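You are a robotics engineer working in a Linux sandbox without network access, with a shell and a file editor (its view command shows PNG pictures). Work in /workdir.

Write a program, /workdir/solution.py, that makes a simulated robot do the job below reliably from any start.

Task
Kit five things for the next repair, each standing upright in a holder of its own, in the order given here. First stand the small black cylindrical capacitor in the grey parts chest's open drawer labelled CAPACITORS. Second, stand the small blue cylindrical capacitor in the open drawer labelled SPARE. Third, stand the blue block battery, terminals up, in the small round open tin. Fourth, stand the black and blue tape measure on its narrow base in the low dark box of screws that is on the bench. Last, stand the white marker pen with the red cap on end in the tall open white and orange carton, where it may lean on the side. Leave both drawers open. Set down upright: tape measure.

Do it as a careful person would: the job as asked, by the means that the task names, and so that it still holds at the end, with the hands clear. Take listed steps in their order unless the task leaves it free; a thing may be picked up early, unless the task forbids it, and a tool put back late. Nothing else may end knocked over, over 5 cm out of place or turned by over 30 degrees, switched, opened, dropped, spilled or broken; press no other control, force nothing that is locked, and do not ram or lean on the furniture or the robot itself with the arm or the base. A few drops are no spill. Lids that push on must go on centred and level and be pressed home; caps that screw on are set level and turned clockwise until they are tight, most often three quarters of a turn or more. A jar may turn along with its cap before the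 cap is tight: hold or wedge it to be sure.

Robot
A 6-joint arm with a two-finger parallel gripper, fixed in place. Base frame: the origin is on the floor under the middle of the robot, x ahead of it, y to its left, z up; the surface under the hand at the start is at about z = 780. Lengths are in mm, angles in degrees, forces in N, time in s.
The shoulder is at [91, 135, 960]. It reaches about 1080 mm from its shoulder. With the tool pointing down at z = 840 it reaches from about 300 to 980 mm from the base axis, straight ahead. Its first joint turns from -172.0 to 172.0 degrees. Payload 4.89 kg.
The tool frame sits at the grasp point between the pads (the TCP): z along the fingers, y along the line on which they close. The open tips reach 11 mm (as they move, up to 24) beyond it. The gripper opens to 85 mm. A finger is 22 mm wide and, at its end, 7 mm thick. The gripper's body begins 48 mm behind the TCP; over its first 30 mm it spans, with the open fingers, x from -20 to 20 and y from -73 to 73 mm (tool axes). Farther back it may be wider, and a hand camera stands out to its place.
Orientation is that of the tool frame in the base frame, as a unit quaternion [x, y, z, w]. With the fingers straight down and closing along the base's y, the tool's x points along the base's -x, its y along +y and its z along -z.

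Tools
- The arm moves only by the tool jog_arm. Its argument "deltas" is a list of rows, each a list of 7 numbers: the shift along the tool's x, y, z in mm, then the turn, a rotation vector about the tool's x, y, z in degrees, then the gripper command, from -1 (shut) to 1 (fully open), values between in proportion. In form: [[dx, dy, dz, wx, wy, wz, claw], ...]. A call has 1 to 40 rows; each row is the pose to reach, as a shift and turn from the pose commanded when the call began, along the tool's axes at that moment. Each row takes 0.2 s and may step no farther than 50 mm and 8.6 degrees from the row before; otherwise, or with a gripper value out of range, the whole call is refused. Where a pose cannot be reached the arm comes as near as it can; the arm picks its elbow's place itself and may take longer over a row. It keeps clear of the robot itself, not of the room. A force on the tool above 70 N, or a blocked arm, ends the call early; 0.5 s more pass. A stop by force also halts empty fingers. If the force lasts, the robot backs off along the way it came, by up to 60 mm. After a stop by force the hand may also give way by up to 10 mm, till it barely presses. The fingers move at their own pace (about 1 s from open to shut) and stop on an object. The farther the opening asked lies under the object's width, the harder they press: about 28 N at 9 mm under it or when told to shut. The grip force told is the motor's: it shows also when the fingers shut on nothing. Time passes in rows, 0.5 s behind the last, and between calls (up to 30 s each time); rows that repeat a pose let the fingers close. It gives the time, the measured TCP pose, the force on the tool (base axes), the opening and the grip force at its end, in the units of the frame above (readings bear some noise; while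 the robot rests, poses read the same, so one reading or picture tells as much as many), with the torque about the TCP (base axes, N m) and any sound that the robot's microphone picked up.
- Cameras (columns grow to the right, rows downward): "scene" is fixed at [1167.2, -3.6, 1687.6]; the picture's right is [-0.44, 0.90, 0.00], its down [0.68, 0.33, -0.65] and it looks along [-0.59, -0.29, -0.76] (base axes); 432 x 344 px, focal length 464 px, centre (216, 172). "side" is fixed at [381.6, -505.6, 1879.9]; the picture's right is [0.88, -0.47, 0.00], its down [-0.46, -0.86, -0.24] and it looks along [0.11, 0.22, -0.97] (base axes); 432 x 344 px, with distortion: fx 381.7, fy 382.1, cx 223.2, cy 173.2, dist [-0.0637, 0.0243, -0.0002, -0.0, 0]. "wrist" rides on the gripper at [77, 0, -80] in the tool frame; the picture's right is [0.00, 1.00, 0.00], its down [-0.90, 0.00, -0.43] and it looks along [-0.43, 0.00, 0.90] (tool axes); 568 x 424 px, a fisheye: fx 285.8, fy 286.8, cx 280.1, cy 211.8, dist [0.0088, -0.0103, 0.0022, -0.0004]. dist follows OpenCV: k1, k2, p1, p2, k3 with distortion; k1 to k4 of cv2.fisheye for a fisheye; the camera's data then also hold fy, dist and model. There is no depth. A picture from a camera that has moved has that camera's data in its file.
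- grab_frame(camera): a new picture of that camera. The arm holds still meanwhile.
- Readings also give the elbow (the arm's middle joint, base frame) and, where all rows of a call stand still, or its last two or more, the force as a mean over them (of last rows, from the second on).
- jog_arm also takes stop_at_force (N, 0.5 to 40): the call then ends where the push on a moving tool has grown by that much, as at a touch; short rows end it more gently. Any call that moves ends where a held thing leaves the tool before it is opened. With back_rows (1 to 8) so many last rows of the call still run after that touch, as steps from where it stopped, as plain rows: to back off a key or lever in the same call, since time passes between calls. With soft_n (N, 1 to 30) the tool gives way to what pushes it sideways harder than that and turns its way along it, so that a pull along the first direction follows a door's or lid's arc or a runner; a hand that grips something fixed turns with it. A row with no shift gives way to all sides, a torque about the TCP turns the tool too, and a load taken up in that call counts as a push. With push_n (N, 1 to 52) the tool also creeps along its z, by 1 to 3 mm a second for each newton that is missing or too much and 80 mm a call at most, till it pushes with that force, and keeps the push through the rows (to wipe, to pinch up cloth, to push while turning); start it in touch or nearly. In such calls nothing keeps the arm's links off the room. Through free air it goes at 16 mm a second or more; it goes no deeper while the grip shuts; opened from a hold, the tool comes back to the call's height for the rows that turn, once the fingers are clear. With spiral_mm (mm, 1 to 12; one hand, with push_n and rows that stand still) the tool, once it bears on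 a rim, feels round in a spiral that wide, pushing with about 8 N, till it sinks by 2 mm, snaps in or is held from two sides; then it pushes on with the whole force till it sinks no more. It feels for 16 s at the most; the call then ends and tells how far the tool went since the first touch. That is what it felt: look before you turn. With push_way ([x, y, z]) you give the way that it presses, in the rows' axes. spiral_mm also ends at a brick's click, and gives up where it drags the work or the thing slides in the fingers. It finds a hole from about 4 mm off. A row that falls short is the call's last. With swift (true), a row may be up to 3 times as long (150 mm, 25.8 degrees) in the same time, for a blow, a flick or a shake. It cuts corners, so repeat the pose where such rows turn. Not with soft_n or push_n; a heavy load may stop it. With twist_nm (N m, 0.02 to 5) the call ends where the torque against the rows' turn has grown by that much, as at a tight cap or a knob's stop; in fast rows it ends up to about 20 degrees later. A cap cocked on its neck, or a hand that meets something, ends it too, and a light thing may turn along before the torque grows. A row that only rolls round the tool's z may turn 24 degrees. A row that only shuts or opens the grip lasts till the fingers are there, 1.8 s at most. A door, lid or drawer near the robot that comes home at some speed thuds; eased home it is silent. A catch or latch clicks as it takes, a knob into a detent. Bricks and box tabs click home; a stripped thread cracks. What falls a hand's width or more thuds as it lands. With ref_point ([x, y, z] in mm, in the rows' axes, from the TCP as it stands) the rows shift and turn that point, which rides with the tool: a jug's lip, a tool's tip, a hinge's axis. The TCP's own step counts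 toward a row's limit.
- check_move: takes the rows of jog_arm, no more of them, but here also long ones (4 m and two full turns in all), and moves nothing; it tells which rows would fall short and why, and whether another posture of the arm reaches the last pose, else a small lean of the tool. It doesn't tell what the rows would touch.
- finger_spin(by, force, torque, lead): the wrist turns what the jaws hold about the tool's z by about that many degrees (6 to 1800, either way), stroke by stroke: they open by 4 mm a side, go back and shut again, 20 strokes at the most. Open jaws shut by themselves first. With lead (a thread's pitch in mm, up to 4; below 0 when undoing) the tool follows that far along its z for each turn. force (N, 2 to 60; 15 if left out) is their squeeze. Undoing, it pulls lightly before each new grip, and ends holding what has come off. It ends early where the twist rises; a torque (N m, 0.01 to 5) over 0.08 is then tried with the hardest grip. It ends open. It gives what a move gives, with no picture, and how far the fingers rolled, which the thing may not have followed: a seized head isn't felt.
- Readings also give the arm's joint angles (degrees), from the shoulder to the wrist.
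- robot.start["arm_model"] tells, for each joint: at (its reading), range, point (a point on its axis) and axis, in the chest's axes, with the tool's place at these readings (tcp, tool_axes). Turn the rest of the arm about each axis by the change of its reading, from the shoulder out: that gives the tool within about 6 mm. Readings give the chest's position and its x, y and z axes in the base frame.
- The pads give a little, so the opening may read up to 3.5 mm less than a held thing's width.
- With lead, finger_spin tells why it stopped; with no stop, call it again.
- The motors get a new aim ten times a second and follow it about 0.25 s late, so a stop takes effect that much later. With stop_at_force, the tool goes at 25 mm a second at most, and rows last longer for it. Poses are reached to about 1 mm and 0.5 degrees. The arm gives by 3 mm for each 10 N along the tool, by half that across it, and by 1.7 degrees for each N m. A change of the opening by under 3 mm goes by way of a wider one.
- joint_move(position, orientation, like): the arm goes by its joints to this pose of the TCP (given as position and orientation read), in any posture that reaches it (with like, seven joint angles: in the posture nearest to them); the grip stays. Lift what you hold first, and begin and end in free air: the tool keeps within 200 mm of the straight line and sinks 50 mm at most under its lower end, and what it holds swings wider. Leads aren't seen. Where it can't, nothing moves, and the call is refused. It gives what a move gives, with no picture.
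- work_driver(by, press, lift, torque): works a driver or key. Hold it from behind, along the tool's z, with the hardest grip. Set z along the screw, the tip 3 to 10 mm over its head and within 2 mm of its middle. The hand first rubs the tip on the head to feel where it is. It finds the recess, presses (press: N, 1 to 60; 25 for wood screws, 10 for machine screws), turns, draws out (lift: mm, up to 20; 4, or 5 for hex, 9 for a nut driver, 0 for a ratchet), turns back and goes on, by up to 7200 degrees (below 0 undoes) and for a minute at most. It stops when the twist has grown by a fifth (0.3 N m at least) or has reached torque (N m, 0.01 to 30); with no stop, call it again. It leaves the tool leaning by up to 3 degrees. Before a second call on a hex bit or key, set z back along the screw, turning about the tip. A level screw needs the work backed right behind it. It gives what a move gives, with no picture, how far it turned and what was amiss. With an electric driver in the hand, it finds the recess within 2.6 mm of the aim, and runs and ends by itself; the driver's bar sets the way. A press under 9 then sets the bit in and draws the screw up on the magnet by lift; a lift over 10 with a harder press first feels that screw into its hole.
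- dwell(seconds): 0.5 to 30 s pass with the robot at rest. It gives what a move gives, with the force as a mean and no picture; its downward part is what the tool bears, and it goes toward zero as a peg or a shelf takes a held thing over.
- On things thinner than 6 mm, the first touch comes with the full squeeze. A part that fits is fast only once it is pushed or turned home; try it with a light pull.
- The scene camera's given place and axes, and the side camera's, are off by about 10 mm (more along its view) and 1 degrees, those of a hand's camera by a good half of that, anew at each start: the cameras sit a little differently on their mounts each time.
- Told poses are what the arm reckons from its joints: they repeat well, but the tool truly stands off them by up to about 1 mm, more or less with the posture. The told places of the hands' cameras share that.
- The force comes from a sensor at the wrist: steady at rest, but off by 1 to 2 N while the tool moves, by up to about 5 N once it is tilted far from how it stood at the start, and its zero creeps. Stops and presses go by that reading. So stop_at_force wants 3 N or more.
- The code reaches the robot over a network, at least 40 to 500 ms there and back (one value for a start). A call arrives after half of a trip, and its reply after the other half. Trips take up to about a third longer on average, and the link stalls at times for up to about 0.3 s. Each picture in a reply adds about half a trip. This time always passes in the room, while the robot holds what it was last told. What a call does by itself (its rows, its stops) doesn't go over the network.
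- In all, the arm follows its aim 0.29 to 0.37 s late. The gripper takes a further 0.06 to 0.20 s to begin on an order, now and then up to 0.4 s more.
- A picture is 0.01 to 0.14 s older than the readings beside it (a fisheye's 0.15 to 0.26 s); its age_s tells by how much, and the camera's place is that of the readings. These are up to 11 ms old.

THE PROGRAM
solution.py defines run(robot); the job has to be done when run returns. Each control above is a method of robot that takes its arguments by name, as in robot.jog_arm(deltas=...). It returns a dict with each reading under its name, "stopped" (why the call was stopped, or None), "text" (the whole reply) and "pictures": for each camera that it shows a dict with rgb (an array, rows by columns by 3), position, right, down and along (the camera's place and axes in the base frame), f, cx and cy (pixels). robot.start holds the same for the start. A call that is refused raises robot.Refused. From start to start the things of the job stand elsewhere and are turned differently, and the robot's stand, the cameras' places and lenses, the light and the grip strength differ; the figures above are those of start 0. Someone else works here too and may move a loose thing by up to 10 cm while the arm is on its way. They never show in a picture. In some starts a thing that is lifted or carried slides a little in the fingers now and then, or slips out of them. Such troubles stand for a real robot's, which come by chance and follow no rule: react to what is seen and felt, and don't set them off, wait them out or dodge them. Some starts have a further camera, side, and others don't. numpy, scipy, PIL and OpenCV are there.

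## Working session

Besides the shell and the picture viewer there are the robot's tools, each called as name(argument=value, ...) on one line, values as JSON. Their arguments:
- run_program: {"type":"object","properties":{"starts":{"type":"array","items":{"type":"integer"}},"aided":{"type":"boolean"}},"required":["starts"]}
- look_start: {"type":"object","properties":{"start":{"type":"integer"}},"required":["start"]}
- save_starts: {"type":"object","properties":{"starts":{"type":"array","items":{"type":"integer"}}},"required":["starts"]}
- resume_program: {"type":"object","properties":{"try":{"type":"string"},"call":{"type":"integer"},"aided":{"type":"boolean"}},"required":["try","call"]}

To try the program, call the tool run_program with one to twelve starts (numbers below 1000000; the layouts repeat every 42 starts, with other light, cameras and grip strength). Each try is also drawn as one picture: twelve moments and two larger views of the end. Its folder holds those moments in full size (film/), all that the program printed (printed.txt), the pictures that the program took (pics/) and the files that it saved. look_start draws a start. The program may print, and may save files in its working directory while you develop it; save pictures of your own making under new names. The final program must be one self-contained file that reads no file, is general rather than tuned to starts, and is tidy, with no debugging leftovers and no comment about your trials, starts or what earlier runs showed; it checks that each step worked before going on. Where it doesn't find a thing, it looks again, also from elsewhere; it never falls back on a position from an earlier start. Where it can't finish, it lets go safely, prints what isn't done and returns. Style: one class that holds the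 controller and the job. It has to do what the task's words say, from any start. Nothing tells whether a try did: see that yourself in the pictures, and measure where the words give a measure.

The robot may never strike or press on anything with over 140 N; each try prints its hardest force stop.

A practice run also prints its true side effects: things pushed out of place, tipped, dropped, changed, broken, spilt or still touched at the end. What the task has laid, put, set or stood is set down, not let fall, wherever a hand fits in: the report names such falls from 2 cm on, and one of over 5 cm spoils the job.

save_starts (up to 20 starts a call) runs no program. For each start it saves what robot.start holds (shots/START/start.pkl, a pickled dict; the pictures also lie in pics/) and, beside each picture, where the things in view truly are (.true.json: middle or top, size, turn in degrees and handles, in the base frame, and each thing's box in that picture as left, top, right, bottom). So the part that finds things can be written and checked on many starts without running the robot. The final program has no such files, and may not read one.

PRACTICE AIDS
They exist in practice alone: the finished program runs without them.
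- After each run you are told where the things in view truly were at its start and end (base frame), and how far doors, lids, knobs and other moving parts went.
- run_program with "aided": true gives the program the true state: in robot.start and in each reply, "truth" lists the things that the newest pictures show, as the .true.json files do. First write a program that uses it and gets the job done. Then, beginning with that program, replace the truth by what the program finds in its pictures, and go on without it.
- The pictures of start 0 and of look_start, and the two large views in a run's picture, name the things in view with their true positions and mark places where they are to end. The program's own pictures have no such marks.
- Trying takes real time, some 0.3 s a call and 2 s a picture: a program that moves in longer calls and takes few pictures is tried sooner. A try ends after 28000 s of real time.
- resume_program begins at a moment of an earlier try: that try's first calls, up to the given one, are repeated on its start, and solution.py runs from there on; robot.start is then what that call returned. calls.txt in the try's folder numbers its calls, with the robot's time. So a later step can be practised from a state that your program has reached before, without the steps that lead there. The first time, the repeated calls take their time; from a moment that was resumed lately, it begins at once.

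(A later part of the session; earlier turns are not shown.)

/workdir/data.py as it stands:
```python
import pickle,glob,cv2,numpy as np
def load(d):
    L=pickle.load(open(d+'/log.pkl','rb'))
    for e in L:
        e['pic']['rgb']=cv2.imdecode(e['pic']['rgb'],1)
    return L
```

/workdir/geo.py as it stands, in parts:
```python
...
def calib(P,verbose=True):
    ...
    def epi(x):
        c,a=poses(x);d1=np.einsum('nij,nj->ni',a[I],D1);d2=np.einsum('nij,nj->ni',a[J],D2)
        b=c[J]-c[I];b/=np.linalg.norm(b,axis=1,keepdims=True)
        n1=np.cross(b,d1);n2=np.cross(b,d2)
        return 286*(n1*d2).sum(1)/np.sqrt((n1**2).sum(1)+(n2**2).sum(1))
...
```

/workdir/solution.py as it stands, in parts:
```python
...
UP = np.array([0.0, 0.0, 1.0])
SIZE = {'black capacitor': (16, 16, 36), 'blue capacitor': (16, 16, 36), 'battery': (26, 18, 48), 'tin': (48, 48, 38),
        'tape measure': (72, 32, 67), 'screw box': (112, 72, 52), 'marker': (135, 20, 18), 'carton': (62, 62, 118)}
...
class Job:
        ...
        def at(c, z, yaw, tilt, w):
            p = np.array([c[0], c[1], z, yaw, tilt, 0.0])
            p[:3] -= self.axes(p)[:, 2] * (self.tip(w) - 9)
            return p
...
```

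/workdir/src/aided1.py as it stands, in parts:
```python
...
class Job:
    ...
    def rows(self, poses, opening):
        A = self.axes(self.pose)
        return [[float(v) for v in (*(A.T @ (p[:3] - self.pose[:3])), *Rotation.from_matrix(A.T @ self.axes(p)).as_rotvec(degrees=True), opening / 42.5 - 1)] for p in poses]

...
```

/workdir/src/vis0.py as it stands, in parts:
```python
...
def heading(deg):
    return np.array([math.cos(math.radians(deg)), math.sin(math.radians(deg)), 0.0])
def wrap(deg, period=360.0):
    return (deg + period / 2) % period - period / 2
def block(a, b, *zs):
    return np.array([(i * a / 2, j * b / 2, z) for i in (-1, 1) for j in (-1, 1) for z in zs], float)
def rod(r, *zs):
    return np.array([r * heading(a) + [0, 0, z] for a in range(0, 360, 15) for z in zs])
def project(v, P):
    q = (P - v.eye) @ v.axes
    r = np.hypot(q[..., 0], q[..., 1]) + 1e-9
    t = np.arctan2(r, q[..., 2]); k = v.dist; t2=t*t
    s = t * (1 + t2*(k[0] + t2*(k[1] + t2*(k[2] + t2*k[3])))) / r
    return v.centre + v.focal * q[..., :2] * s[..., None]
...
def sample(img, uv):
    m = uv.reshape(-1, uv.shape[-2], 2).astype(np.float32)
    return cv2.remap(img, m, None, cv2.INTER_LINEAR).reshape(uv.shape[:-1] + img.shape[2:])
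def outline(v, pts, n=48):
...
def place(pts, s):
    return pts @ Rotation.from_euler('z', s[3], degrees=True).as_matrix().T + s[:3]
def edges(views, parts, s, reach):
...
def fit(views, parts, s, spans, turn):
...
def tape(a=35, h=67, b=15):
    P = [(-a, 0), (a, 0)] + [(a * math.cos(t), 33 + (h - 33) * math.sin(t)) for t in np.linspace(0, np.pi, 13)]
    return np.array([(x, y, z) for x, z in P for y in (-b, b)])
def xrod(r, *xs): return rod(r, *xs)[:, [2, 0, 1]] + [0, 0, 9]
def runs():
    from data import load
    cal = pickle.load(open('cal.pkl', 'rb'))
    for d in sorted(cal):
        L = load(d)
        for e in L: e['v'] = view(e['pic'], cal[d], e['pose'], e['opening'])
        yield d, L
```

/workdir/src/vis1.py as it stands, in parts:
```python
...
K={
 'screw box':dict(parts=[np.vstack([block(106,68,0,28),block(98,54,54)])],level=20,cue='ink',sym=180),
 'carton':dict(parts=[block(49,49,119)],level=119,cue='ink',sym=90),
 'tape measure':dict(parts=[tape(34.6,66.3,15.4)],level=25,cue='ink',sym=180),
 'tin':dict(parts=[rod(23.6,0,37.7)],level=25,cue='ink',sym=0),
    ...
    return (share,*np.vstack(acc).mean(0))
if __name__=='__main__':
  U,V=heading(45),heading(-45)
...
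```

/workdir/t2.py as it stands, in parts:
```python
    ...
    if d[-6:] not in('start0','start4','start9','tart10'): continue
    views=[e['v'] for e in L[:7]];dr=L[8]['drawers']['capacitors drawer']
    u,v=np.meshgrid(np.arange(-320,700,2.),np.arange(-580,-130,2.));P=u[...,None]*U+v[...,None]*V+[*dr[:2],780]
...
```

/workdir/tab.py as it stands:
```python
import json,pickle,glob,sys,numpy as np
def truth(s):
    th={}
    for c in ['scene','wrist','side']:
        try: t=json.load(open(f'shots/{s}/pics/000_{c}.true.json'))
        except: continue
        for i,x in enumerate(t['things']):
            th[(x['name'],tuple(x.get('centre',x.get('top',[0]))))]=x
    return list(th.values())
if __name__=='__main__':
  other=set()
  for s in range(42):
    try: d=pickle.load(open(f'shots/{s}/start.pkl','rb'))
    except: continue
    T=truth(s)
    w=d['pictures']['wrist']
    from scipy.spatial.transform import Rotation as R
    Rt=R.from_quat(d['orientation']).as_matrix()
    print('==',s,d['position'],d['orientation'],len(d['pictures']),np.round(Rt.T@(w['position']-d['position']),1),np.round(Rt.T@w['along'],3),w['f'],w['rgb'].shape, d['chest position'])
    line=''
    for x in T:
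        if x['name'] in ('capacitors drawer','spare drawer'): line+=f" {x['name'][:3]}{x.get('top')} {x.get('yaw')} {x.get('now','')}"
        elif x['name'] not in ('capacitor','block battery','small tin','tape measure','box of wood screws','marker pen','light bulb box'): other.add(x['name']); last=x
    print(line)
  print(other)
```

View /workdir/v/a.png

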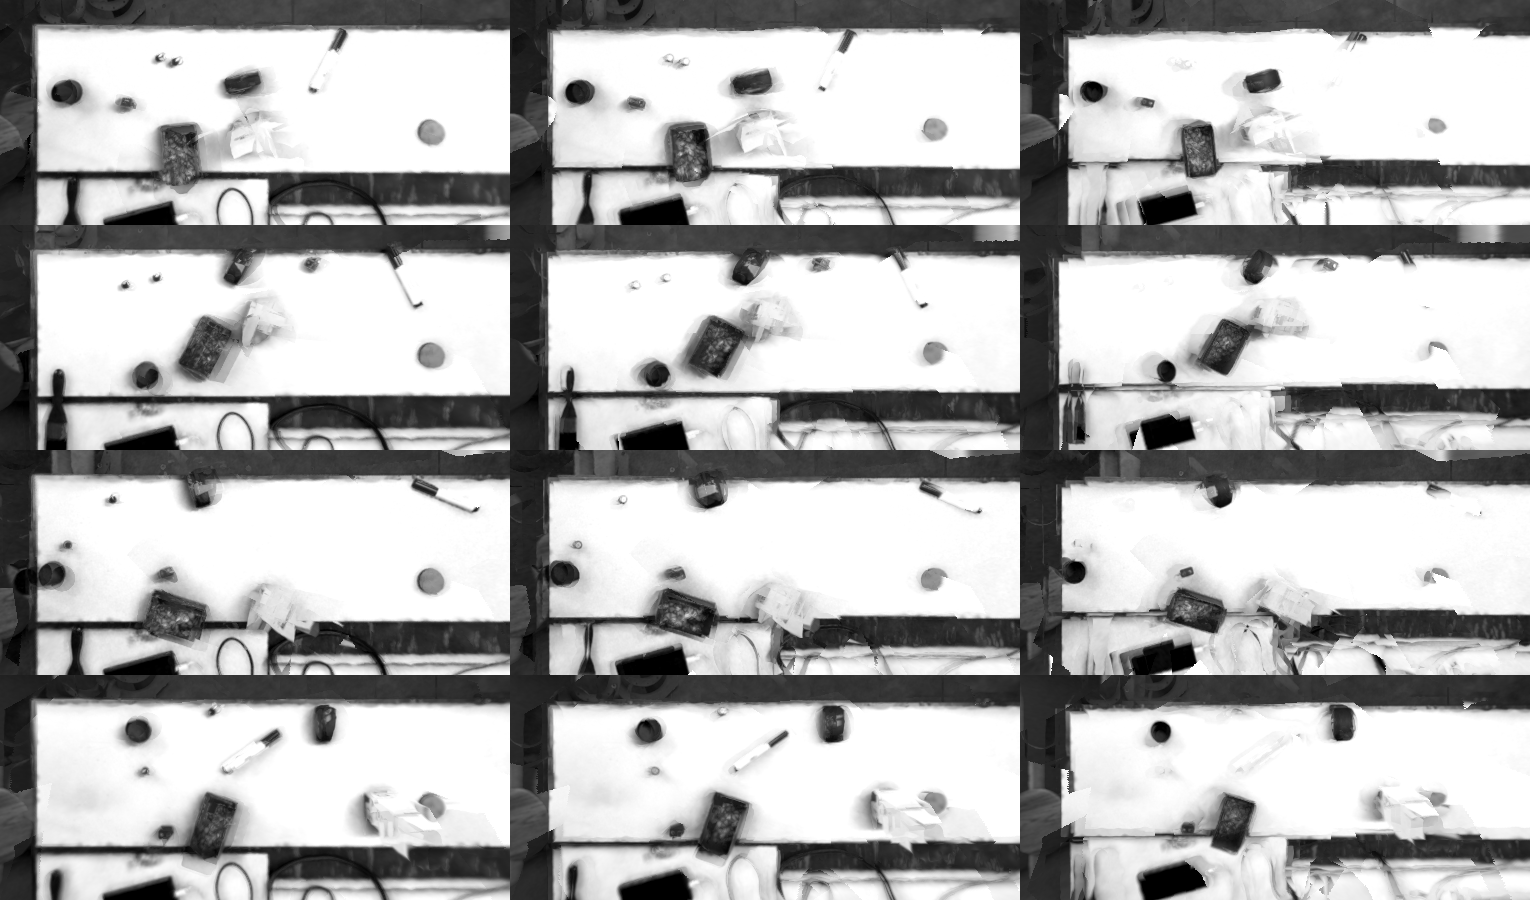

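```bash
cd /workdir && cat > src/vis2.py <<'E'
from vis0 import *
T=780.
K={
 'screw box':dict(parts=[np.vstack([block(106,68,0,28),block(98,54,54)])],levels=(0,28,54),cue='dark',sym=180),
 'carton':dict(parts=[block(49,49,119)],levels=(119,),cue='dark',sym=90),
 'tape measure':dict(parts=[tape(34.6,66.3,15.4)],levels=(0,33,50),cue='dark',sym=180),
 'tin':dict(parts=[rod(23.6,0,37.7)],levels=(0,37.7),cue='dark',sym=0),
 'battery':dict(parts=[block(25.5,17,0,44.5)],levels=(0,44.5),cue='blue',sym=180),
 'marker':dict(parts=[xrod(8.8,21,66.5),xrod(7.8,-67.3,-61.3)],levels=(9,),cue='red',sym=360),
 'capacitor':dict(parts=[rod(8,0,25.3)],levels=(0,25.3),cue='dark',sym=0),
}
def field(views,cue,P):
    F=np.zeros(P.shape,np.float32);n=np.zeros(P.shape[:2],np.float32)
    for v in views:
        uv=project(v,P);ok=sample(v.seen,uv)>0.99
        m=cv2.GaussianBlur(sample(v.ink,uv),(0,0),0.7)
        gy,gx=np.gradient(m);g=np.hypot(gx,gy)+0.07
        F+=np.dstack([gx/g,gy/g,sample(getattr(v,cue),uv)])*ok[...,None];n+=ok
    return F/np.maximum(n,1)[...,None]
def propose(k,views,P,allowed,cell,count=10):
    Fs=[field(views,k['cue'],P+[0,0,z]) for z in k['levels']]
    best=np.full(P.shape[:2],-9,np.float32);arg=np.zeros(best.shape)
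    r=int(max(np.hypot(p[:,0],p[:,1]).max() for p in k['parts'])/cell)+3
    for yaw in range(0,k['sym'] or 1,6):
        edge=tone=0
        for z,F in zip(k['levels'],Fs):
            ins=np.zeros((2*r+1,2*r+1),np.uint8)
            for p in k['parts']:
                q=place(p[abs(p[:,2]-z)<.5],[0,0,0,yaw])[:,:2]/cell+r
                cv2.fillConvexPoly(ins,cv2.convexHull(((q-r)*(1-.5/np.maximum(np.linalg.norm(q-q.mean(0),axis=1,keepdims=True),1)*0)*16+r*16).astype(np.int32)),255,shift=4)
            ins=ins.astype(np.float32);gy,gx=np.gradient(ins);n=np.hypot(gx,gy).sum()
            edge=edge+cv2.filter2D(F[...,0],-1,gx/n)+cv2.filter2D(F[...,1],-1,gy/n)
            tone=tone+cv2.filter2D(F[...,2],-1,ins/ins.sum())
        s=edge/len(Fs)*np.minimum(tone/len(Fs),0.4)/0.4
        arg[s>best]=yaw;best=np.maximum(best,s)
    best[~allowed]=-9
    out=[]
    for _ in range(count):
        i=np.unravel_index(best.argmax(),best.shape)
        out.append((np.r_[P[i],arg[i]],best[i]))
        best[np.linalg.norm(P-P[i],axis=2)<12]=-9
    return out
def judge(k,views,s):
    parts=[(p,'ink') for p in k['parts']]
    E,J=edges(views,parts,s,1)
    if E is None: return 0,0,0,0
    share=np.clip(E.max(1)/0.15,-.3,1).mean()
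    acc=[]
    for v in views:
        for p in k['parts']:
            o=outline(v,place(p,s))
            if o is None: continue
            c=o[1].mean(0);uv=np.vstack([c+(o[1]-c)*f for f in (.3,.55,.8)])[None]
            ok=sample(v.seen,uv)[0]>.99
            acc.append(np.stack([sample(getattr(v,c),uv)[0] for c in ('dark','blue','red')],1)[ok])
    return (share,*np.vstack(acc).mean(0))
if __name__=='__main__':
  U,V=heading(45),heading(-45)
  for d,L in runs():
    views=[e['v'] for e in L[:7]];tr=L[6]['true'];dr=L[8]['drawers']['capacitors drawer']
    for v in views: v.dark=np.clip(v.ink-v.red,0,1)
    cell=2
    X,Y=np.meshgrid(np.arange(100,950,cell),np.arange(-520,450,cell));P=np.dstack([X,Y,X*0+T])
    u,v=(P-dr)@U,(P-dr)@V
    allowed=(u>-270)&(u<700)&(v>-550)&(v<-165)
    print(d);t0=time.time()
    for n,k in K.items():
        pr=propose(k,views,P,allowed,cell)
        res=[]
        for i,(s,sc) in enumerate(pr):
            s,c=fit(views,[(p,'ink') for p in k['parts']],s,[5,2,.6],(57/np.hypot(*k['parts'][0][:,:2].T).max()) if k['sym'] else 0)
            near=min(tr,key=lambda a:np.hypot(*(tr[a]['centre'][:2]-s[:2])));e=s[:2]-tr[near]['centre'][:2]
            j=judge(k,views,s)
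            res.append((j[0]*min(1,j[1+('dark','blue','red').index(k['cue'])]/.4),sc,np.array(j),near,e,wrap(s[3]-tr[near]['yaw'],k['sym']) if k['sym'] else 0,s,i))
        res.sort(key=lambda a:-a[0])
        good=[r for r in res if n in r[3] and np.hypot(*r[4])<5]
        bad=[r for r in res if not(n in r[3] and np.hypot(*r[4])<15)]
        seen=set();line=f'  {n[:6]:6s}'
        for r in good:
            if r[3] in seen: continue
            seen.add(r[3]);line+=f' #{r[7]} {r[1]:.2f} {r[0]:.2f} e{np.hypot(*r[4]):.1f} {r[5]:.0f}'
            k_=r[6];p=place(np.vstack(k['parts']),k_);h=cv2.convexHull(((p[:,:2]-[100,-520])/cell).astype(np.int32));mm=np.zeros(X.shape,np.uint8);cv2.fillConvexPoly(mm,h,1);allowed&=cv2.dilate(mm,np.ones((5,5),np.uint8))==0
        if bad: r=bad[0];line+=f' || {r[1]:.2f} {r[0]:.2f} {r[3][:5]} {np.hypot(*r[4]):.0f}'
        print(line.replace('0.','.'),end='')
        if n in('tin','capacitor'):print()
  print(time.time()-t0)
E
PYTHONPATH=$PYTHONPATH:src python3 src/vis2.py
```

```text
runs/004_start0
  screw  #0 .22 .86 e1.5 -1 || .16 .55 carto 147  carton #0 .42 .83 e2.3 0 || .20 .51 carto 204  tape m #0 .29 .91 e.9 0 || .20 .51 tin 13  tin    #0 .44 .97 e.6 0 || .18 .48 carto 121
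  batter #0 .36 .95 e1.0 2 || .04 .19 batte 18  marker #0 .55 .95 e1.6 -0 || .27 .60 batte 158  capaci #0 .32 .91 e1.0 0 #1 .28 .84 e.7 0 || .17 .66 carto 166
runs/004_start1
  screw  #0 .31 .94 e1.5 -1 || .19 .45 screw 30  carton #0 .41 .78 e1.7 1 || .19 .58 carto 169  tape m #0 .31 .87 e2.2 -0 || .19 .55 tin 14  tin    #0 .42 .96 e.8 0 || .14 .41 tin 17
  batter #0 .22 .82 e1.0 2 || .03 .18 batte 17  marker #0 .51 .93 e.6 -0 || .41 .54 marke 87  capaci #0 .30 .93 e1.6 0 #1 .28 .81 e.9 0 || .19 .62 batte 10
runs/004_start5
  screw  #0 .27 .90 e1.6 0 || .19 .52 screw 17  carton #0 .43 .76 e1.6 1 || .19 .50 carto 147  tape m #0 .24 .90 e1.5 1 || .20 .53 tin 14  tin    #0 .43 .96 e1.3 0 || .17 .68 screw 207
  batter #0 .33 .96 e1.8 3 || .03 .18 tape  27  marker #0 .50 .97 e1.6 0 || .38 .61 marke 88  capaci #0 .34 .95 e2.6 0 #4 .18 .61 e1.7 0 || .20 .63 screw 167
runs/005_start10
  screw  #0 .28 .84 e1.0 -0 || .14 .67 carto 203  carton #0 .50 .88 e1.6 -1 || .21 .47 carto 261  tape m #3 .19 .76 e1.2 -5 || .20 .54 tin 15  tin    #0 .39 .95 e.4 0 || .16 .62 tin 131
  batter #0 .21 .81 e.9 4 || .03 .13 tape  26  marker || .25 .57 tin 115  capaci #0 .33 .93 e1.2 0 #1 .32 .92 e1.2 0 || .16 .61 marke 320
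runs/005_start2
  screw  #0 .36 .94 e.7 -0 || .26 .57 screw 26  carton #0 .52 .91 e.9 -0 || .24 .37 tin 118  tape m #6 .17 .73 e.6 -1 || .19 .54 tin 14  tin    #0 .44 .98 e1.0 0 || .17 .59 tin 193
  batter #0 .31 .95 e.5 3 || .04 .19 batte 18  marker || .29 .56 tin 71  capaci #0 .41 1.00 e.7 0 #1 .37 .96 e1.2 0 || .18 .67 carto 171
runs/005_start3
  screw  #0 .33 .80 e.8 0 || .17 .59 carto 177  carton #0 .55 .88 e1.2 2 || .25 .48 screw 164  tape m #0 .22 .74 e1.0 -1 || .15 .51 carto 167  tin    #0 .27 .86 e.6 0 || .15 .63 screw 216
  batter #0 .30 .96 e.7 2 || .04 .25 batte 16  marker #0 .41 .80 e2.7 3 || .36 .73 marke 89  capaci #0 .38 .99 e.7 0 #1 .27 .73 e1.6 0 || .19 .62 carto 276
runs/005_start4
  screw  #0 .25 .92 e1.0 1 || .15 .49 carto 142  carton #0 .45 .90 e1.2 1 || .19 .35 screw 84  tape m #3 .17 .74 e1.2 -2 || .17 .53 tin 15  tin    #0 .39 .96 e1.5 0 || .13 .46 carto 179
  batter #0 .39 .92 e2.1 -1 || .03 .20 batte 22  marker #0 .41 .86 e2.2 -0 || .28 .48 marke 89  capaci #0 .38 .95 e1.3 0 #1 .37 .92 e1.6 0 || .20 .58 carto 244
runs/005_start6
  screw  #0 .28 .91 e.8 -0 || .20 .59 screw 19  carton #0 .39 .75 e1.8 -1 || .23 .40 blue  163  tape m #8 .18 .61 e1.1 1 || .22 .55 tin 13  tin    #0 .44 .95 e.2 0 || .18 .64 tin 203
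  batter #0 .29 .85 e.7 0 || .04 .16 batte 22  marker #0 .55 .97 e1.3 0 || .29 .73 blue  97  capaci #0 .42 .99 e1.0 0 #1 .32 .91 e1.1 0 || .17 .62 carto 191
runs/005_start7
  screw  #0 .34 .89 e1.9 1 || .25 .52 screw 26  carton #0 .36 .83 e1.9 1 || .15 .37 carto 16  tape m #0 .33 .88 e.7 0 || .20 .49 batte 27  tin    #0 .40 .98 e.6 0 || .15 .58 screw 217
  batter #0 .30 .82 e1.4 -2 || .03 .18 batte 17  marker #0 .41 .86 e2.9 -1 || .26 .54 tin 232  capaci #1 .32 .95 e.9 0 #0 .32 .91 e1.3 0 || .19 .65 carto 119
runs/005_start8
  screw  #0 .27 .84 e1.8 1 || .17 .59 carto 162  carton #0 .58 .90 e2.5 0 || .24 .42 tin 113  tape m #0 .24 .86 e1.1 1 || .24 .56 tin 14  tin    #0 .43 .95 e.9 0 || .16 .68 tin 191
  batter #0 .20 .77 e1.0 -1 || .03 .27 batte 17  marker #0 .50 .87 e2.2 -0 || .29 .63 black 60  capaci #0 .44 1.00 e1.3 0 #1 .29 .87 e1.6 0 || .19 .66 carto 205
runs/005_start9
  screw  #0 .26 .88 e1.2 1 || .15 .58 screw 180  carton #0 .48 .80 e1.0 1 || .27 .45 batte 39  tape m #0 .27 .85 e1.1 0 || .18 .48 tin 14  tin    #1 .22 .98 e.9 0 || .15 .62 batte 112
  batter #0 .27 .79 e1.0 4 || .09 .49 batte 18  marker #0 .51 .92 e2.9 -1 || .45 .68 tape  71  capaci #0 .37 .97 e2.1 0 #1 .25 .76 e1.5 0 || .19 .64 screw 165
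9.51624608039856
```

```bash
cd /workdir && cat > t3.py <<'E'
import sys; sys.path.insert(0,'src')
from vis0 import *
U,V=heading(45),heading(-45);rows=[]
for d,L in runs():
    if d[-6:] not in('start7',): continue
    dr=L[8]['drawers'];c=(dr['capacitors drawer']+dr['spare drawer'])/2;print(dr,c)
    vs=[e['v'] for e in L if e['tag']=='chest']+[e['v'] for e in L if e['tag'].startswith('left') and 'cap' in e['tag']]
    u,v=np.meshgrid(np.arange(-180,180,.6),np.arange(-100,200,.6))
    for z in (914,940,958):
        P=u[...,None]*U+v[...,None]*V+[*c[:2],z]
        im=[sample(x.rgb,project(x,P))[...,::-1].astype(float) for x in vs]
        r=[np.ascontiguousarray(np.mean(im[:2],0)),np.ascontiguousarray(np.mean(im[2:],0))]
        for a in r:
            for k in range(-150,200,50):
                cv2.line(a,(int((k+180)/.6),0),(int((k+180)/.6),12),(0,0,255),1);cv2.line(a,(0,int((k+100)/.6)),(12,int((k+100)/.6)),(0,0,255),1)
        rows.append(np.hstack(r))
    break
cv2.imwrite('v/a.png',np.vstack(rows).astype(np.uint8))
E
python3 t3.py; python3 -c "
from tab import *
for x in truth(0):
    if 'drawer' in x['name'] or 'chest' in x['name']: print(x)
print([x['name'] for x in truth(0)])"
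```

```text
{'capacitors drawer': array([ 693., -537.,  900.]), 'spare drawer': array([ 559., -672.,  900.])} [ 626.  -604.5  900. ]
{'name': 'capacitors drawer', 'top': [764.0, -537.0, 900.0], 'size': [76.0, 96.0], 'yaw': -135.0}
{'name': 'spare drawer', 'top': [629.0, -672.0, 900.0], 'size': [76.0, 96.0], 'yaw': -135.0}
['capacitor', 'capacitors drawer', 'capacitor', 'spare drawer', 'block battery', 'small tin', 'tape measure', 'box of wood screws', 'marker pen', 'light bulb box', 'wooden stand']
```

View /workdir/v/a.png

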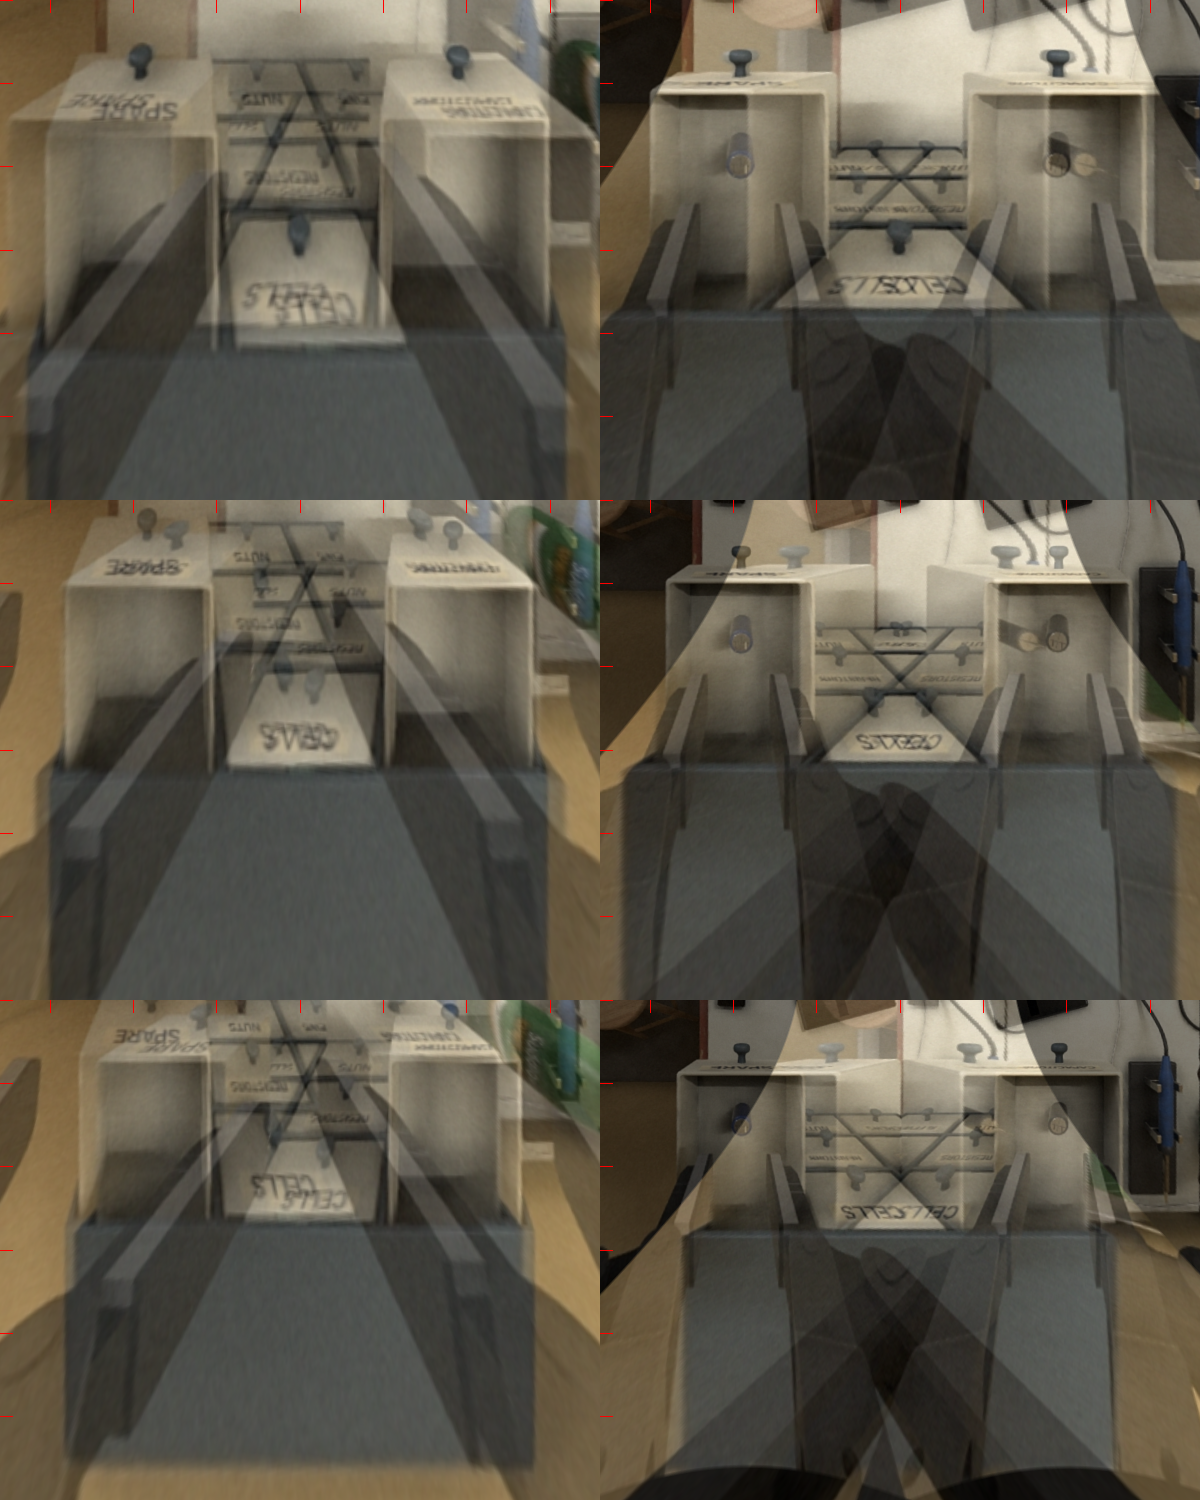

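```bash
cd /workdir && cat > t4.py <<'E'
import sys; sys.path.insert(0,'src')
from vis0 import *
from scipy.optimize import minimize
U,V=heading(45),heading(-45);R=[];rows=[]
for d,L in runs():
    dr=L[8]['drawers'];c=(dr['capacitors drawer']+dr['spare drawer'])/2
    vs=[e['v'] for e in L if e['tag']=='chest'];ex=[e['v'] for e in L if e['tag'].startswith('left') and 'cap' in e['tag']]
    R.append((vs,ex,np.array([c[0],c[1],780,-45])))
    u,z=np.meshgrid(np.arange(45,-45,-.4),np.arange(943,905,-.4));r=[]
    for x,n in zip(vs,('spare drawer','capacitors drawer')):
        P=u[...,None]*U+dr[n]*[1,1,0]-50*V+z[...,None]*[0,0,1]
        r.append(sample(x.rgb,project(x,P))[...,::-1])
    rows.append(np.hstack(r))
rows.append(rows[0]*0)
cv2.imwrite('v/a.png',np.vstack([np.hstack(rows[i:i+3]) for i in range(0,12,3)]))
def score(parts): return np.mean([fit(vs+ex,parts,s,[.7],0)[1] for vs,ex,s in R])
for name,f,x0 in [('top',lambda x:[(block(x[1]-x[0],x[2],x[3])+[(x[0]+x[1])/2,0,0],'ink')],[55,205,292,165]),
                  ('knob',lambda x:[(rod(x[0],x[1],x[1]+x[2])[:,[2,0,1]]+[0,j*95.25,x[3]],'ink') for j in (-1,1)],[7,-69,5,136])]:
    x0=np.array(x0,float)
    r=minimize(lambda x:-score(f(x)),x0,method='Nelder-Mead',options=dict(initial_simplex=np.vstack([x0,x0-3*np.eye(len(x0))]),maxfev=160,xatol=.1,fatol=1e-4))
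    print(name,r.x,-r.fun,score(f(x0)),flush=True)
E
python3 t4.py
```

```text
top [ 49.62 209.09 290.75 166.36] 0.06261187086837448 0.025989349417224205
knob [  6.43 -69.08   6.37 133.96] 0.14706056519562596 0.11425808537083532
```

View /workdir/v/a.png

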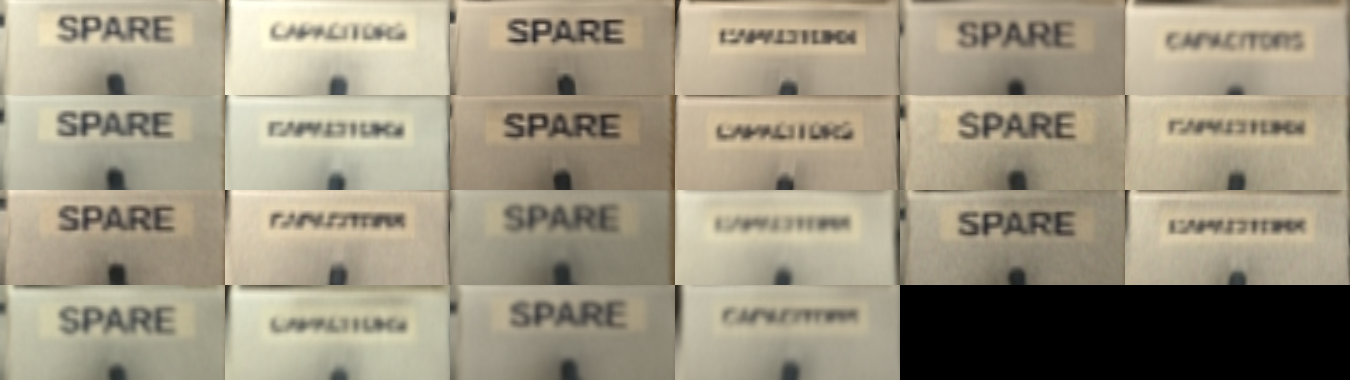

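```bash
cd /workdir && python3 - <<'E'
import pickle,numpy as np
d=pickle.load(open('shots/0/start.pkl','rb'))
print(d['arm_model']);print([k for k in d])
E
grep -h -A3 "PLACE battery" runs/00[45]*/printed.txt | cut -c1-170 | head -24; grep -h -B1 -A1 "left the tool" runs/00[45]*/printed.txt | cut -c1-200 | grep jog
```

```text
{'at': [-12.84, 3.31, 0.0, 81.29, 84.63, 90.05, -12.84], 'range': [[-170.0, 170.0], [-95.0, 112.0], [0.0, 0.0], [2.0, 164.0], [-66.0, 273.0], [-170.0, 170.0], [-175.0, 175.0]], 'point': [[60.0, 0.0, 0.0], [90.7, 134.5, 0.0], [90.7, 134.5, 0.0], [85.5, 1.4, 424.3], [466.0, -85.4, 461.2], [494.2, 38.4, 461.2], [591.7, 16.1, 361.2]], 'axis': [[0.0, 0.0, 1.0], [0.2223, 0.975, 0.0], [0.0, 0.0, 0.0], [0.2223, 0.975, 0.0], [-0.2223, -0.975, 0.0], [-0.975, 0.2223, -0.0005], [0.0003, -0.0009, -1.0]], 'slides': [False, False, False, False, False, False, False], 'tcp': [591.8, 16.0, 219.2], 'tool_axes': [[-1.0, 0.0001, -0.0003], [0.0001, 1.0, -0.0009], [0.0003, -0.0009, -1.0]]}
['stopped', 'text', 'time_s', 'position', 'orientation', 'ft_force', 'wrist_torque', 'opening', 'grasp_force', 'joint angles', 'elbow', 'chest position', 'chest axes', 'pictures', 'arm_model']
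PLACE battery True -1.905226242912704
  jog t130.4 [ 357.2 -382.4  837.5  -50.2    0.     0.1] err [ 0.  0.  0. -0.  0. -0.] F [0.5, 0.0, 0.9] w 24.5 0.1  
      TRUE battery ([357.0, -380.0, 806.0], 129.0, 0) in tool [ 2.   1.4 31.5]
      TRUE tin ([357.0, -383.0, 799.0], -104.0, 0) in tool [-0.3 -0.5 38.5]
--
PLACE battery True 2.094773757087296
  jog t133.7 [ 381.  -348.6  841.5  -50.2   -0.3   -0. ] err [ 0.  0.  0.  0.  0. -0.] F [0.0, 0.6, 0.7] w 24.5 0.0  
      TRUE battery ([381.0, -348.0, 806.0], 130.0, 0) in tool [ 0.3  0.4 35.5]
      TRUE tin ([381.0, -348.0, 799.0], 57.0, 0) in tool [ 0.3  0.4 42.5]
--
PLACE battery True 1.8947737570872505
  jog t125.5 [ 542.7 -353.6  839.3  -40.    -0.2    0.1] err [ 0.  0.  0. -0.  0.  0.] F [0.6, 0.1, 0.8] w 23.8 0.2  
  jog t127.5 [ 543.  -355.   884.3  -40.     0.     0. ] err [-0.2  0.9  0.2  0.  -0.2  0.1] F [0.1, -0.4, -0.3] w 23.8 0.1  
  jog t130.0 [ 543. -355. 1000.  -40.    0.    0.] err [ 0.2  0.2 -0.4  0.  -0.2  0.1] F [-0.3, 0.4, -0.5] w 23.8 0.1  
--
PLACE battery True 8.39477375708725
  jog t141.2 [ 464.7 -413.   845.8  -49.9    0.2    0.2] err [0. 0. 0. 0. 0. 0.] F [0.1, 0.7, 0.1] w 24.4 0.1  
      TRUE battery ([465.0, -415.0, 806.0], -50.0, 0) in tool [-1.6 -0.9 39.8]
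  jog t143.5 [ 465.  -412.   890.8  -50.     0.     0. ] err [-0.3  0.6  0.   0.1 -0.2 -0.2] F [0.1, 0.9, -0.6] w 24.4 0.0  
--
PLACE battery True -0.40522624291270404
  jog t130.5 [ 306.3 -450.4  837.   -60.1    0.    -0.2] err [ 0.  0.  0.  0.  0. -0.] F [0.2, -0.2, 0.1] w 24.4 0.1  
  jog t132.5 [ 306. -450.  882.  -60.    0.    0.] err [ 0.1 -0.1 -0.4 -0.1  0.  -0.2] F [0.3, 0.1, -0.2] w 24.4 0.1  
  jog t135.1 [ 306. -450. 1000.  -60.    0.    0.] err [-0.1  0.4 -0.5 -0.1  0.  -0.2] F [0.1, -0.1, 0.1] w 24.4 0.0  
  jog t152.0 [ 584. -124. 1000.   62.    0.    0.] err [  -0.4   -0.5 -126.     0.     0.2    0.1] F [0.0, 0.3, 0.4] w 0.0 22.8 stopped in row 1: the held thing left the tool; the commanded pose is no
  jog t75.5 [ 334.4 -362.9 1000.   -50.    15.     0. ] err [  1.1   1.4 -18.5   0.   -0.1   0.2] F [-0.5, 0.8, 0.5] w 0.0 20.8 stopped in row 8: the held thing left the tool; the commanded pose is no
  jog t85.6 [ 623.3 -666.3  995.   -45.     0.     0. ] err [-125.5  290.2    4.     9.6   -0.2   -0.3] F [0.7, -0.8, -0.2] w 0.0 19.3 stopped in row 10: the held thing left the tool; the commanded po
  jog t201.2 [ 761.   214.7 1000.    74.   -45.     0. ] err [  -0.4   -0.1 -165.6    0.1   -0.3   -0.3] F [-1.3, 1.6, -1.1] w 0.0 28.4 stopped in row 1: the held thing left the tool; the commanded po
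  jog t207.9 [ 742.  154. 1000.  -95.  -10.    0.] err [-0.5  0.5 -0.1 -0.   0.2 -0.2] F [0.4, 0.1, 1.2] w 85.1 0.0  
  jog t120.0 [ 465.  -195.   835.4  -52.     0.     0. ] err [-0.5 -0.1 -0.8  0.  -0.1 -0.1] F [0.1, -0.5, 0.7] w 17.6 35.6  
  jog t122.7 [ 465.  -195.   865.4  -52.     0.     0. ] err [-0.4  0.1 -0.2  0.  -0.1 -0.2] F [0.4, -0.2, -0.5] w 0.0 26.4 stopped in row 5: the held thing left the tool; the commanded pose is now th
  jog t139.4 [ 225. -349. 1000.  -60.    0.    0.] err [-0.8 -0.6  0.6 -0.1  0.  -0.2] F [0.1, 0.5, -0.3] w 0.0 28.8 stopped in row 19: the held thing left the tool; the commanded pose is now the meas
```

```bash
cd /workdir && cat > src/core.py <<'E'
"""Kits five things into their holders, guided by the wrist camera and the force sensor.

Lengths are in mm and angles in degrees, in the base frame.
A pose of the hand is [x, y, z, yaw, tilt, roll]: at tilt 0 the fingers point down and the
camera looks along the heading yaw; a positive tilt swings the fingers toward that heading.
A place of a thing is [x, y, z, yaw]: the middle of its underside and the heading of its length.
The heading of a lying thing points from its foot to its top.
"""
import math
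from types import SimpleNamespace as Record

import cv2
import numpy as np
from scipy.spatial.transform import Rotation

STEPS = (('black capacitor', 'CAPACITORS'), ('blue capacitor', 'SPARE'), ('battery', 'tin'),
         ('tape measure', 'screw box'), ('marker', 'carton'))
BENCH = 780.0
STRIP = 350.0
DRAWER_FLOOR = 121.0
UP = np.array([0.0, 0.0, 1.0])

# Survey stations: depth from the bench's edge, height, turn from facing the bench, tilt, roll.
STATIONS = ((170, 280, 25, -10, 0), (60, 260, -30, 0, 0), (230, 260, 0, -25, 0), (100, 280, 0, 10, 18),
            (230, 270, 40, -25, 0), (80, 280, -40, -10, -15), (200, 260, 0, -20, 0))
# How high over an upright thing's foot the fingertips go, so that they fit its holder.
GRIP_HEIGHT = {'black capacitor': 5, 'blue capacitor': 5, 'battery': 30, 'tape measure': 41}
# The colour that a thing shows over its holder, and the least share of its outline that it fills.
TELLTALE = {'battery': ('blue', 0.3), 'tape measure': ('blue', 0.03), 'marker': ('red', 0.015)}


class Kitter:
    """The controller and the job. InterruptedError means 'look and try again', RuntimeError 'give up'."""

    def __init__(self, robot):
        self.robot = robot
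        self.reading = robot.start
        self.pose = np.zeros(6)
        self.pose = self.measured()
        self.grip = 85.0
        self.load = None
        self.mount = np.zeros(6)
        self.bench = None
        self.things = {}
        self.shapes = self.catalogue()
        model = robot.start['arm_model']
        turning = np.any(model['axis'], axis=1)
        self.arm = Record(**{key: np.array(model[key], float)[turning] for key in ('at', 'range', 'point', 'axis')},
                          tcp=np.array(model['tcp']), tool=np.array(model['tool_axes']).T,
                          chest=np.array(robot.start['chest position']))

    # Geometry

    @staticmethod
    def heading(yaw):
        return np.array([math.cos(math.radians(yaw)), math.sin(math.radians(yaw)), 0.0])

    @staticmethod
    def wrap(angle, period=360.0):
        return (angle + period / 2) % period - period / 2

    @staticmethod
    def axes(pose):
        return Rotation.from_euler('ZYX', [pose[3], 180 - pose[4], pose[5]], degrees=True).as_matrix()

    def frame(self, place):
        return np.array([self.heading(place[3]), self.heading(place[3] + 90), UP])

    def world(self, points, place):
        return np.asarray(points, float) @ self.frame(place) + place[:3]

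    def local(self, points, place):
        return (points - place[:3]) @ self.frame(place).T

    @staticmethod
    def block(length, width, *heights):
        return np.array([(i * length / 2, j * width / 2, z) for i in (-1, 1) for j in (-1, 1) for z in heights])

    def rod(self, radius, *heights):
        return np.array([radius * self.heading(a) + z * UP for a in range(0, 360, 15) for z in heights])

    def catalogue(self):
        """The shape of each thing in each way that it can rest.

        parts: convex outlines that are darker than what lies round them; levels: heights of their edges;
        size: length, width and height; period: the turn after which it looks the same (0 if round);
        dark, blue, red: the range of its mean colour.
        """
        def shape(parts, levels, size, period, dark=(0, 1), blue=(0, 1), red=(0, 0.2)):
            return Record(parts=parts, levels=levels, size=np.array(size, float), period=period,
                          tones=np.array([dark, blue, red]))

        def laid(points, middle, lift):
            return points[:, [2, 1, 0]] + [-middle, 0, lift]

        block, rod = self.block, self.rod
        can, cell = rod(8, 0, 25.3), block(25.5, 17, 0, 44.5)
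        arch = [(34.6 * math.cos(a), 33 + 33.3 * math.sin(a)) for a in np.linspace(0, math.pi, 13)]
        case = np.array([(x, y, z) for x, z in [(-34.6, 0), (34.6, 0)] + arch for y in (-15.4, 15.4)])
        shapes = {name: {'up': shape([can], (0, 25.3), (16, 16, 36), 0, (0.38, 1), blue),
                         'side': shape([laid(can, 12.6, 8)], (8,), (25, 16, 16), 180, (0.45, 1), blue)}
                  for name, blue in (('black capacitor', (0, 0.04)), ('blue capacitor', (0.08, 0.6)))}
        blue = (0.3, 1)
        shapes['battery'] = {
            'up': shape([cell], (0, 44.5), (26, 17.5, 48), 180, blue=blue),
            'edge': shape([laid(cell, 22.3, 12.8)], (0, 25.5), (45, 17.5, 26), 180, blue=blue),
            'side': shape([laid(cell[:, [1, 0, 2]], 22.3, 8.5)], (0, 17), (45, 26, 17.5), 180, blue=blue)}
        shapes['tape measure'] = {
            'up': shape([case], (0, 33, 50), (72, 32, 67), 180, (0.5, 1), (0.05, 0.5)),
            'side': shape([laid(case[:, [1, 0, 2]], 33.2, 16)], (0.6, 31.4), (67, 70, 32), 360, (0.4, 1), (0.05, 0.6))}
        shapes['marker'] = {
            'side': shape([laid(rod(8.8, 21, 66.5), 0, 9), laid(rod(7.8, -67.3, -61.3), 0, 9)], (9,),
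                          (135, 18, 18), 360, red=(0.45, 1)),
            'up': shape([block(44, 44, 120, 136)], (), (18, 18, 135), 0)}
        shapes['tin'] = {'up': shape([rod(23.6, 0, 37.7)], (0, 37.7), (48, 48, 38), 0, (0.58, 1), (0, 0.05))}
        shapes['screw box'] = {'up': shape([np.vstack([block(106, 68, 0, 28), block(98, 54, 54)])], (0, 28, 54),
                                           (112, 72, 54), 180, (0.5, 1))}
        shapes['carton'] = {'up': shape([block(49, 49, 119)], (119,), (62, 62, 120), 90, (0.45, 1), (0, 0.05))}
        shapes['chest'] = {'up': shape([block(160, 291, 166)], (166,), (160, 291, 166), 180, (0.45, 1), (0.04, 0.6))}
        shapes['knob'] = {'up': shape([laid(rod(6.4, 0, 6.4), 3.2, 134)], (134,), (7, 13, 141), 180, (0.4, 1))}
        return shapes

    def thing(self, name, rest, place):
        shape = self.shapes[name][rest]
        return Record(name=name, rest=rest, place=np.array(place, float), shape=shape, size=shape.size,
                      round=shape.period == 0)

    @staticmethod
    def fixture(place, size):
        return Record(place=np.array(place, float), size=np.array(size, float), round=False, shape=None)

    def beside(self, thing, points):
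        """How far the points lie from a thing's footprint, below zero within it."""
        corner = thing.size[0] / 2 if thing.round else 0
        beyond = np.abs(self.local(points, thing.place)[..., :2]) - thing.size[:2] / 2 + corner
        return np.linalg.norm(np.maximum(beyond, 0), axis=-1) + np.minimum(beyond.max(-1), 0) - corner

    # The arm

    def measured(self):
        upright = Rotation.from_matrix(self.axes([0, 0, 0, self.pose[3], 0, 0]))
        turn = (upright.inv() * Rotation.from_quat(self.reading['orientation'])).as_euler('ZYX', degrees=True)
        return np.array([*self.reading['position'], self.pose[3] - turn[0], -turn[1], turn[2]])

    def rows(self, poses):
        back = self.axes(self.pose).T
        return [[*map(float, back @ (pose[:3] - self.pose[:3])),
                 *map(float, Rotation.from_matrix(back @ self.axes(pose)).as_rotvec(degrees=True)),
                 float(self.grip / 42.5 - 1)] for pose in poses]

    def send(self, poses, **limits):
        """Runs through the poses and tells whether the hand got there."""
        for first in range(0, len(poses), 40):
            part = poses[first:first + 40]
            self.reading = self.robot.jog_arm(deltas=self.rows(part), **limits)
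            self.pose = np.array(part[-1], float)
            error = self.measured() - self.pose
            short = bool(self.reading['stopped']) or np.linalg.norm(error[:3]) > 6
            self.pose += error * (1 if short else 0.5)
            if self.load:
                self.check_load()
            if short:
                return False
        return True

    def check_load(self):
        load = self.load
        if self.reading['opening'] < load.width - 6 or 'left the tool' in (self.reading['stopped'] or ''):
            self.load = None
            load.thing.place[:2] = (self.pose[:3] + self.axes(self.pose) @ load.cloud.mean(0))[:2]
            raise InterruptedError(f'the {load.thing.name} slipped out of the fingers')

    def move(self, *goals, pace=1.0):
        """Goes by straight, eased legs through the goals and comes to rest."""
        poses = [self.pose]
        for goal in goals:
            start = poses[-1]
            way = np.array(goal, float) - start
            rows = max(np.linalg.norm(way[:3]) / 45 / pace, np.linalg.norm(way[3:]) / 7.5)
            steps = np.ones(1) if rows < 0.3 else np.r_[0.3, 0.7, np.ones(max(math.ceil(rows) - 2, 0)), 0.7, 0.3]
            poses += [start + share * way for share in np.cumsum(steps) / steps.sum()]
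        if not self.send(poses[1:] + poses[-1:] * 2):
            raise InterruptedError('the arm did not get there')

    def creep(self, z, step=5.0, force=6.0):
        """Goes slowly up or down to a height and tells whether it met something on the way."""
        count = max(1, math.ceil(abs(z - self.pose[2]) / step))
        heights = np.linspace(self.pose[2], z, count + 1)[1:]
        return not self.send([self.at_height(self.pose, h) for h in heights], stop_at_force=force)

    def set_grip(self, opening):
        self.grip = min(opening, 85.0)
        self.send([self.pose] * 3)

    @staticmethod
    def at_height(pose, z):
        return np.r_[pose[:2], z, pose[3:]]

    def bearing(self, point):
        return math.degrees(math.atan2(point[1], point[0] - self.arm.point[0][0]))

    def links(self, pose):
        """Points on the six joints with the hand at a pose, or None where it is out of easy reach."""
        arm, wanted = self.arm, self.axes(pose)
        angles = arm.at.copy()
        angles[0] = self.bearing(pose) - 15
        angles[5] = angles[0] - pose[3]
        for _ in range(25):
            turn, shift, points, axes = np.eye(3), arm.chest, [], []
            for point, axis, angle in zip(arm.point, arm.axis, np.radians(angles - arm.at)):
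                points.append(turn @ point + shift)
                axes.append(turn @ axis)
                step = cv2.Rodrigues(axis * angle)[0]
                turn, shift = turn @ step, turn @ (point - step @ point) + shift
            tcp = turn @ arm.tcp + shift
            error = np.r_[pose[:3] - tcp, 300 * cv2.Rodrigues(wanted @ (turn @ arm.tool).T)[0].ravel()]
            if np.linalg.norm(error) < 0.5:
                free = np.all((angles > arm.range[:, 0] + 10) & (angles < arm.range[:, 1] - 8))
                return np.array(points) if free else None
            jacobian = np.hstack([np.cross(axes, tcp - np.array(points)), 300 * np.array(axes)]).T
            change = np.degrees(np.linalg.solve(jacobian.T @ jacobian + 25 * np.eye(6), jacobian.T @ error))
            angles += change * min(1, 25 / np.abs(change).max())
        return None

    # Room for the hand

    @staticmethod
    def tip(opening):
        """How far the fingertips stand beyond the TCP."""
        return math.sqrt(57.5 ** 2 - (opening / 2 - 5.7) ** 2) - 33

    def hand(self, opening):
        """Points on the fingers, the gripper's body and the camera, in the tool frame."""
        inner, tip = opening / 2, self.tip(opening)
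        outer, back = 62 + opening / 12, -63 - opening / 3.5
        finger = [(11, inner, tip), (11, inner + 7.5, tip), (11, inner + 18, tip - 24), (14, inner + 31, tip - 47),
                  (20, outer, back), (20, outer, back - 10)]
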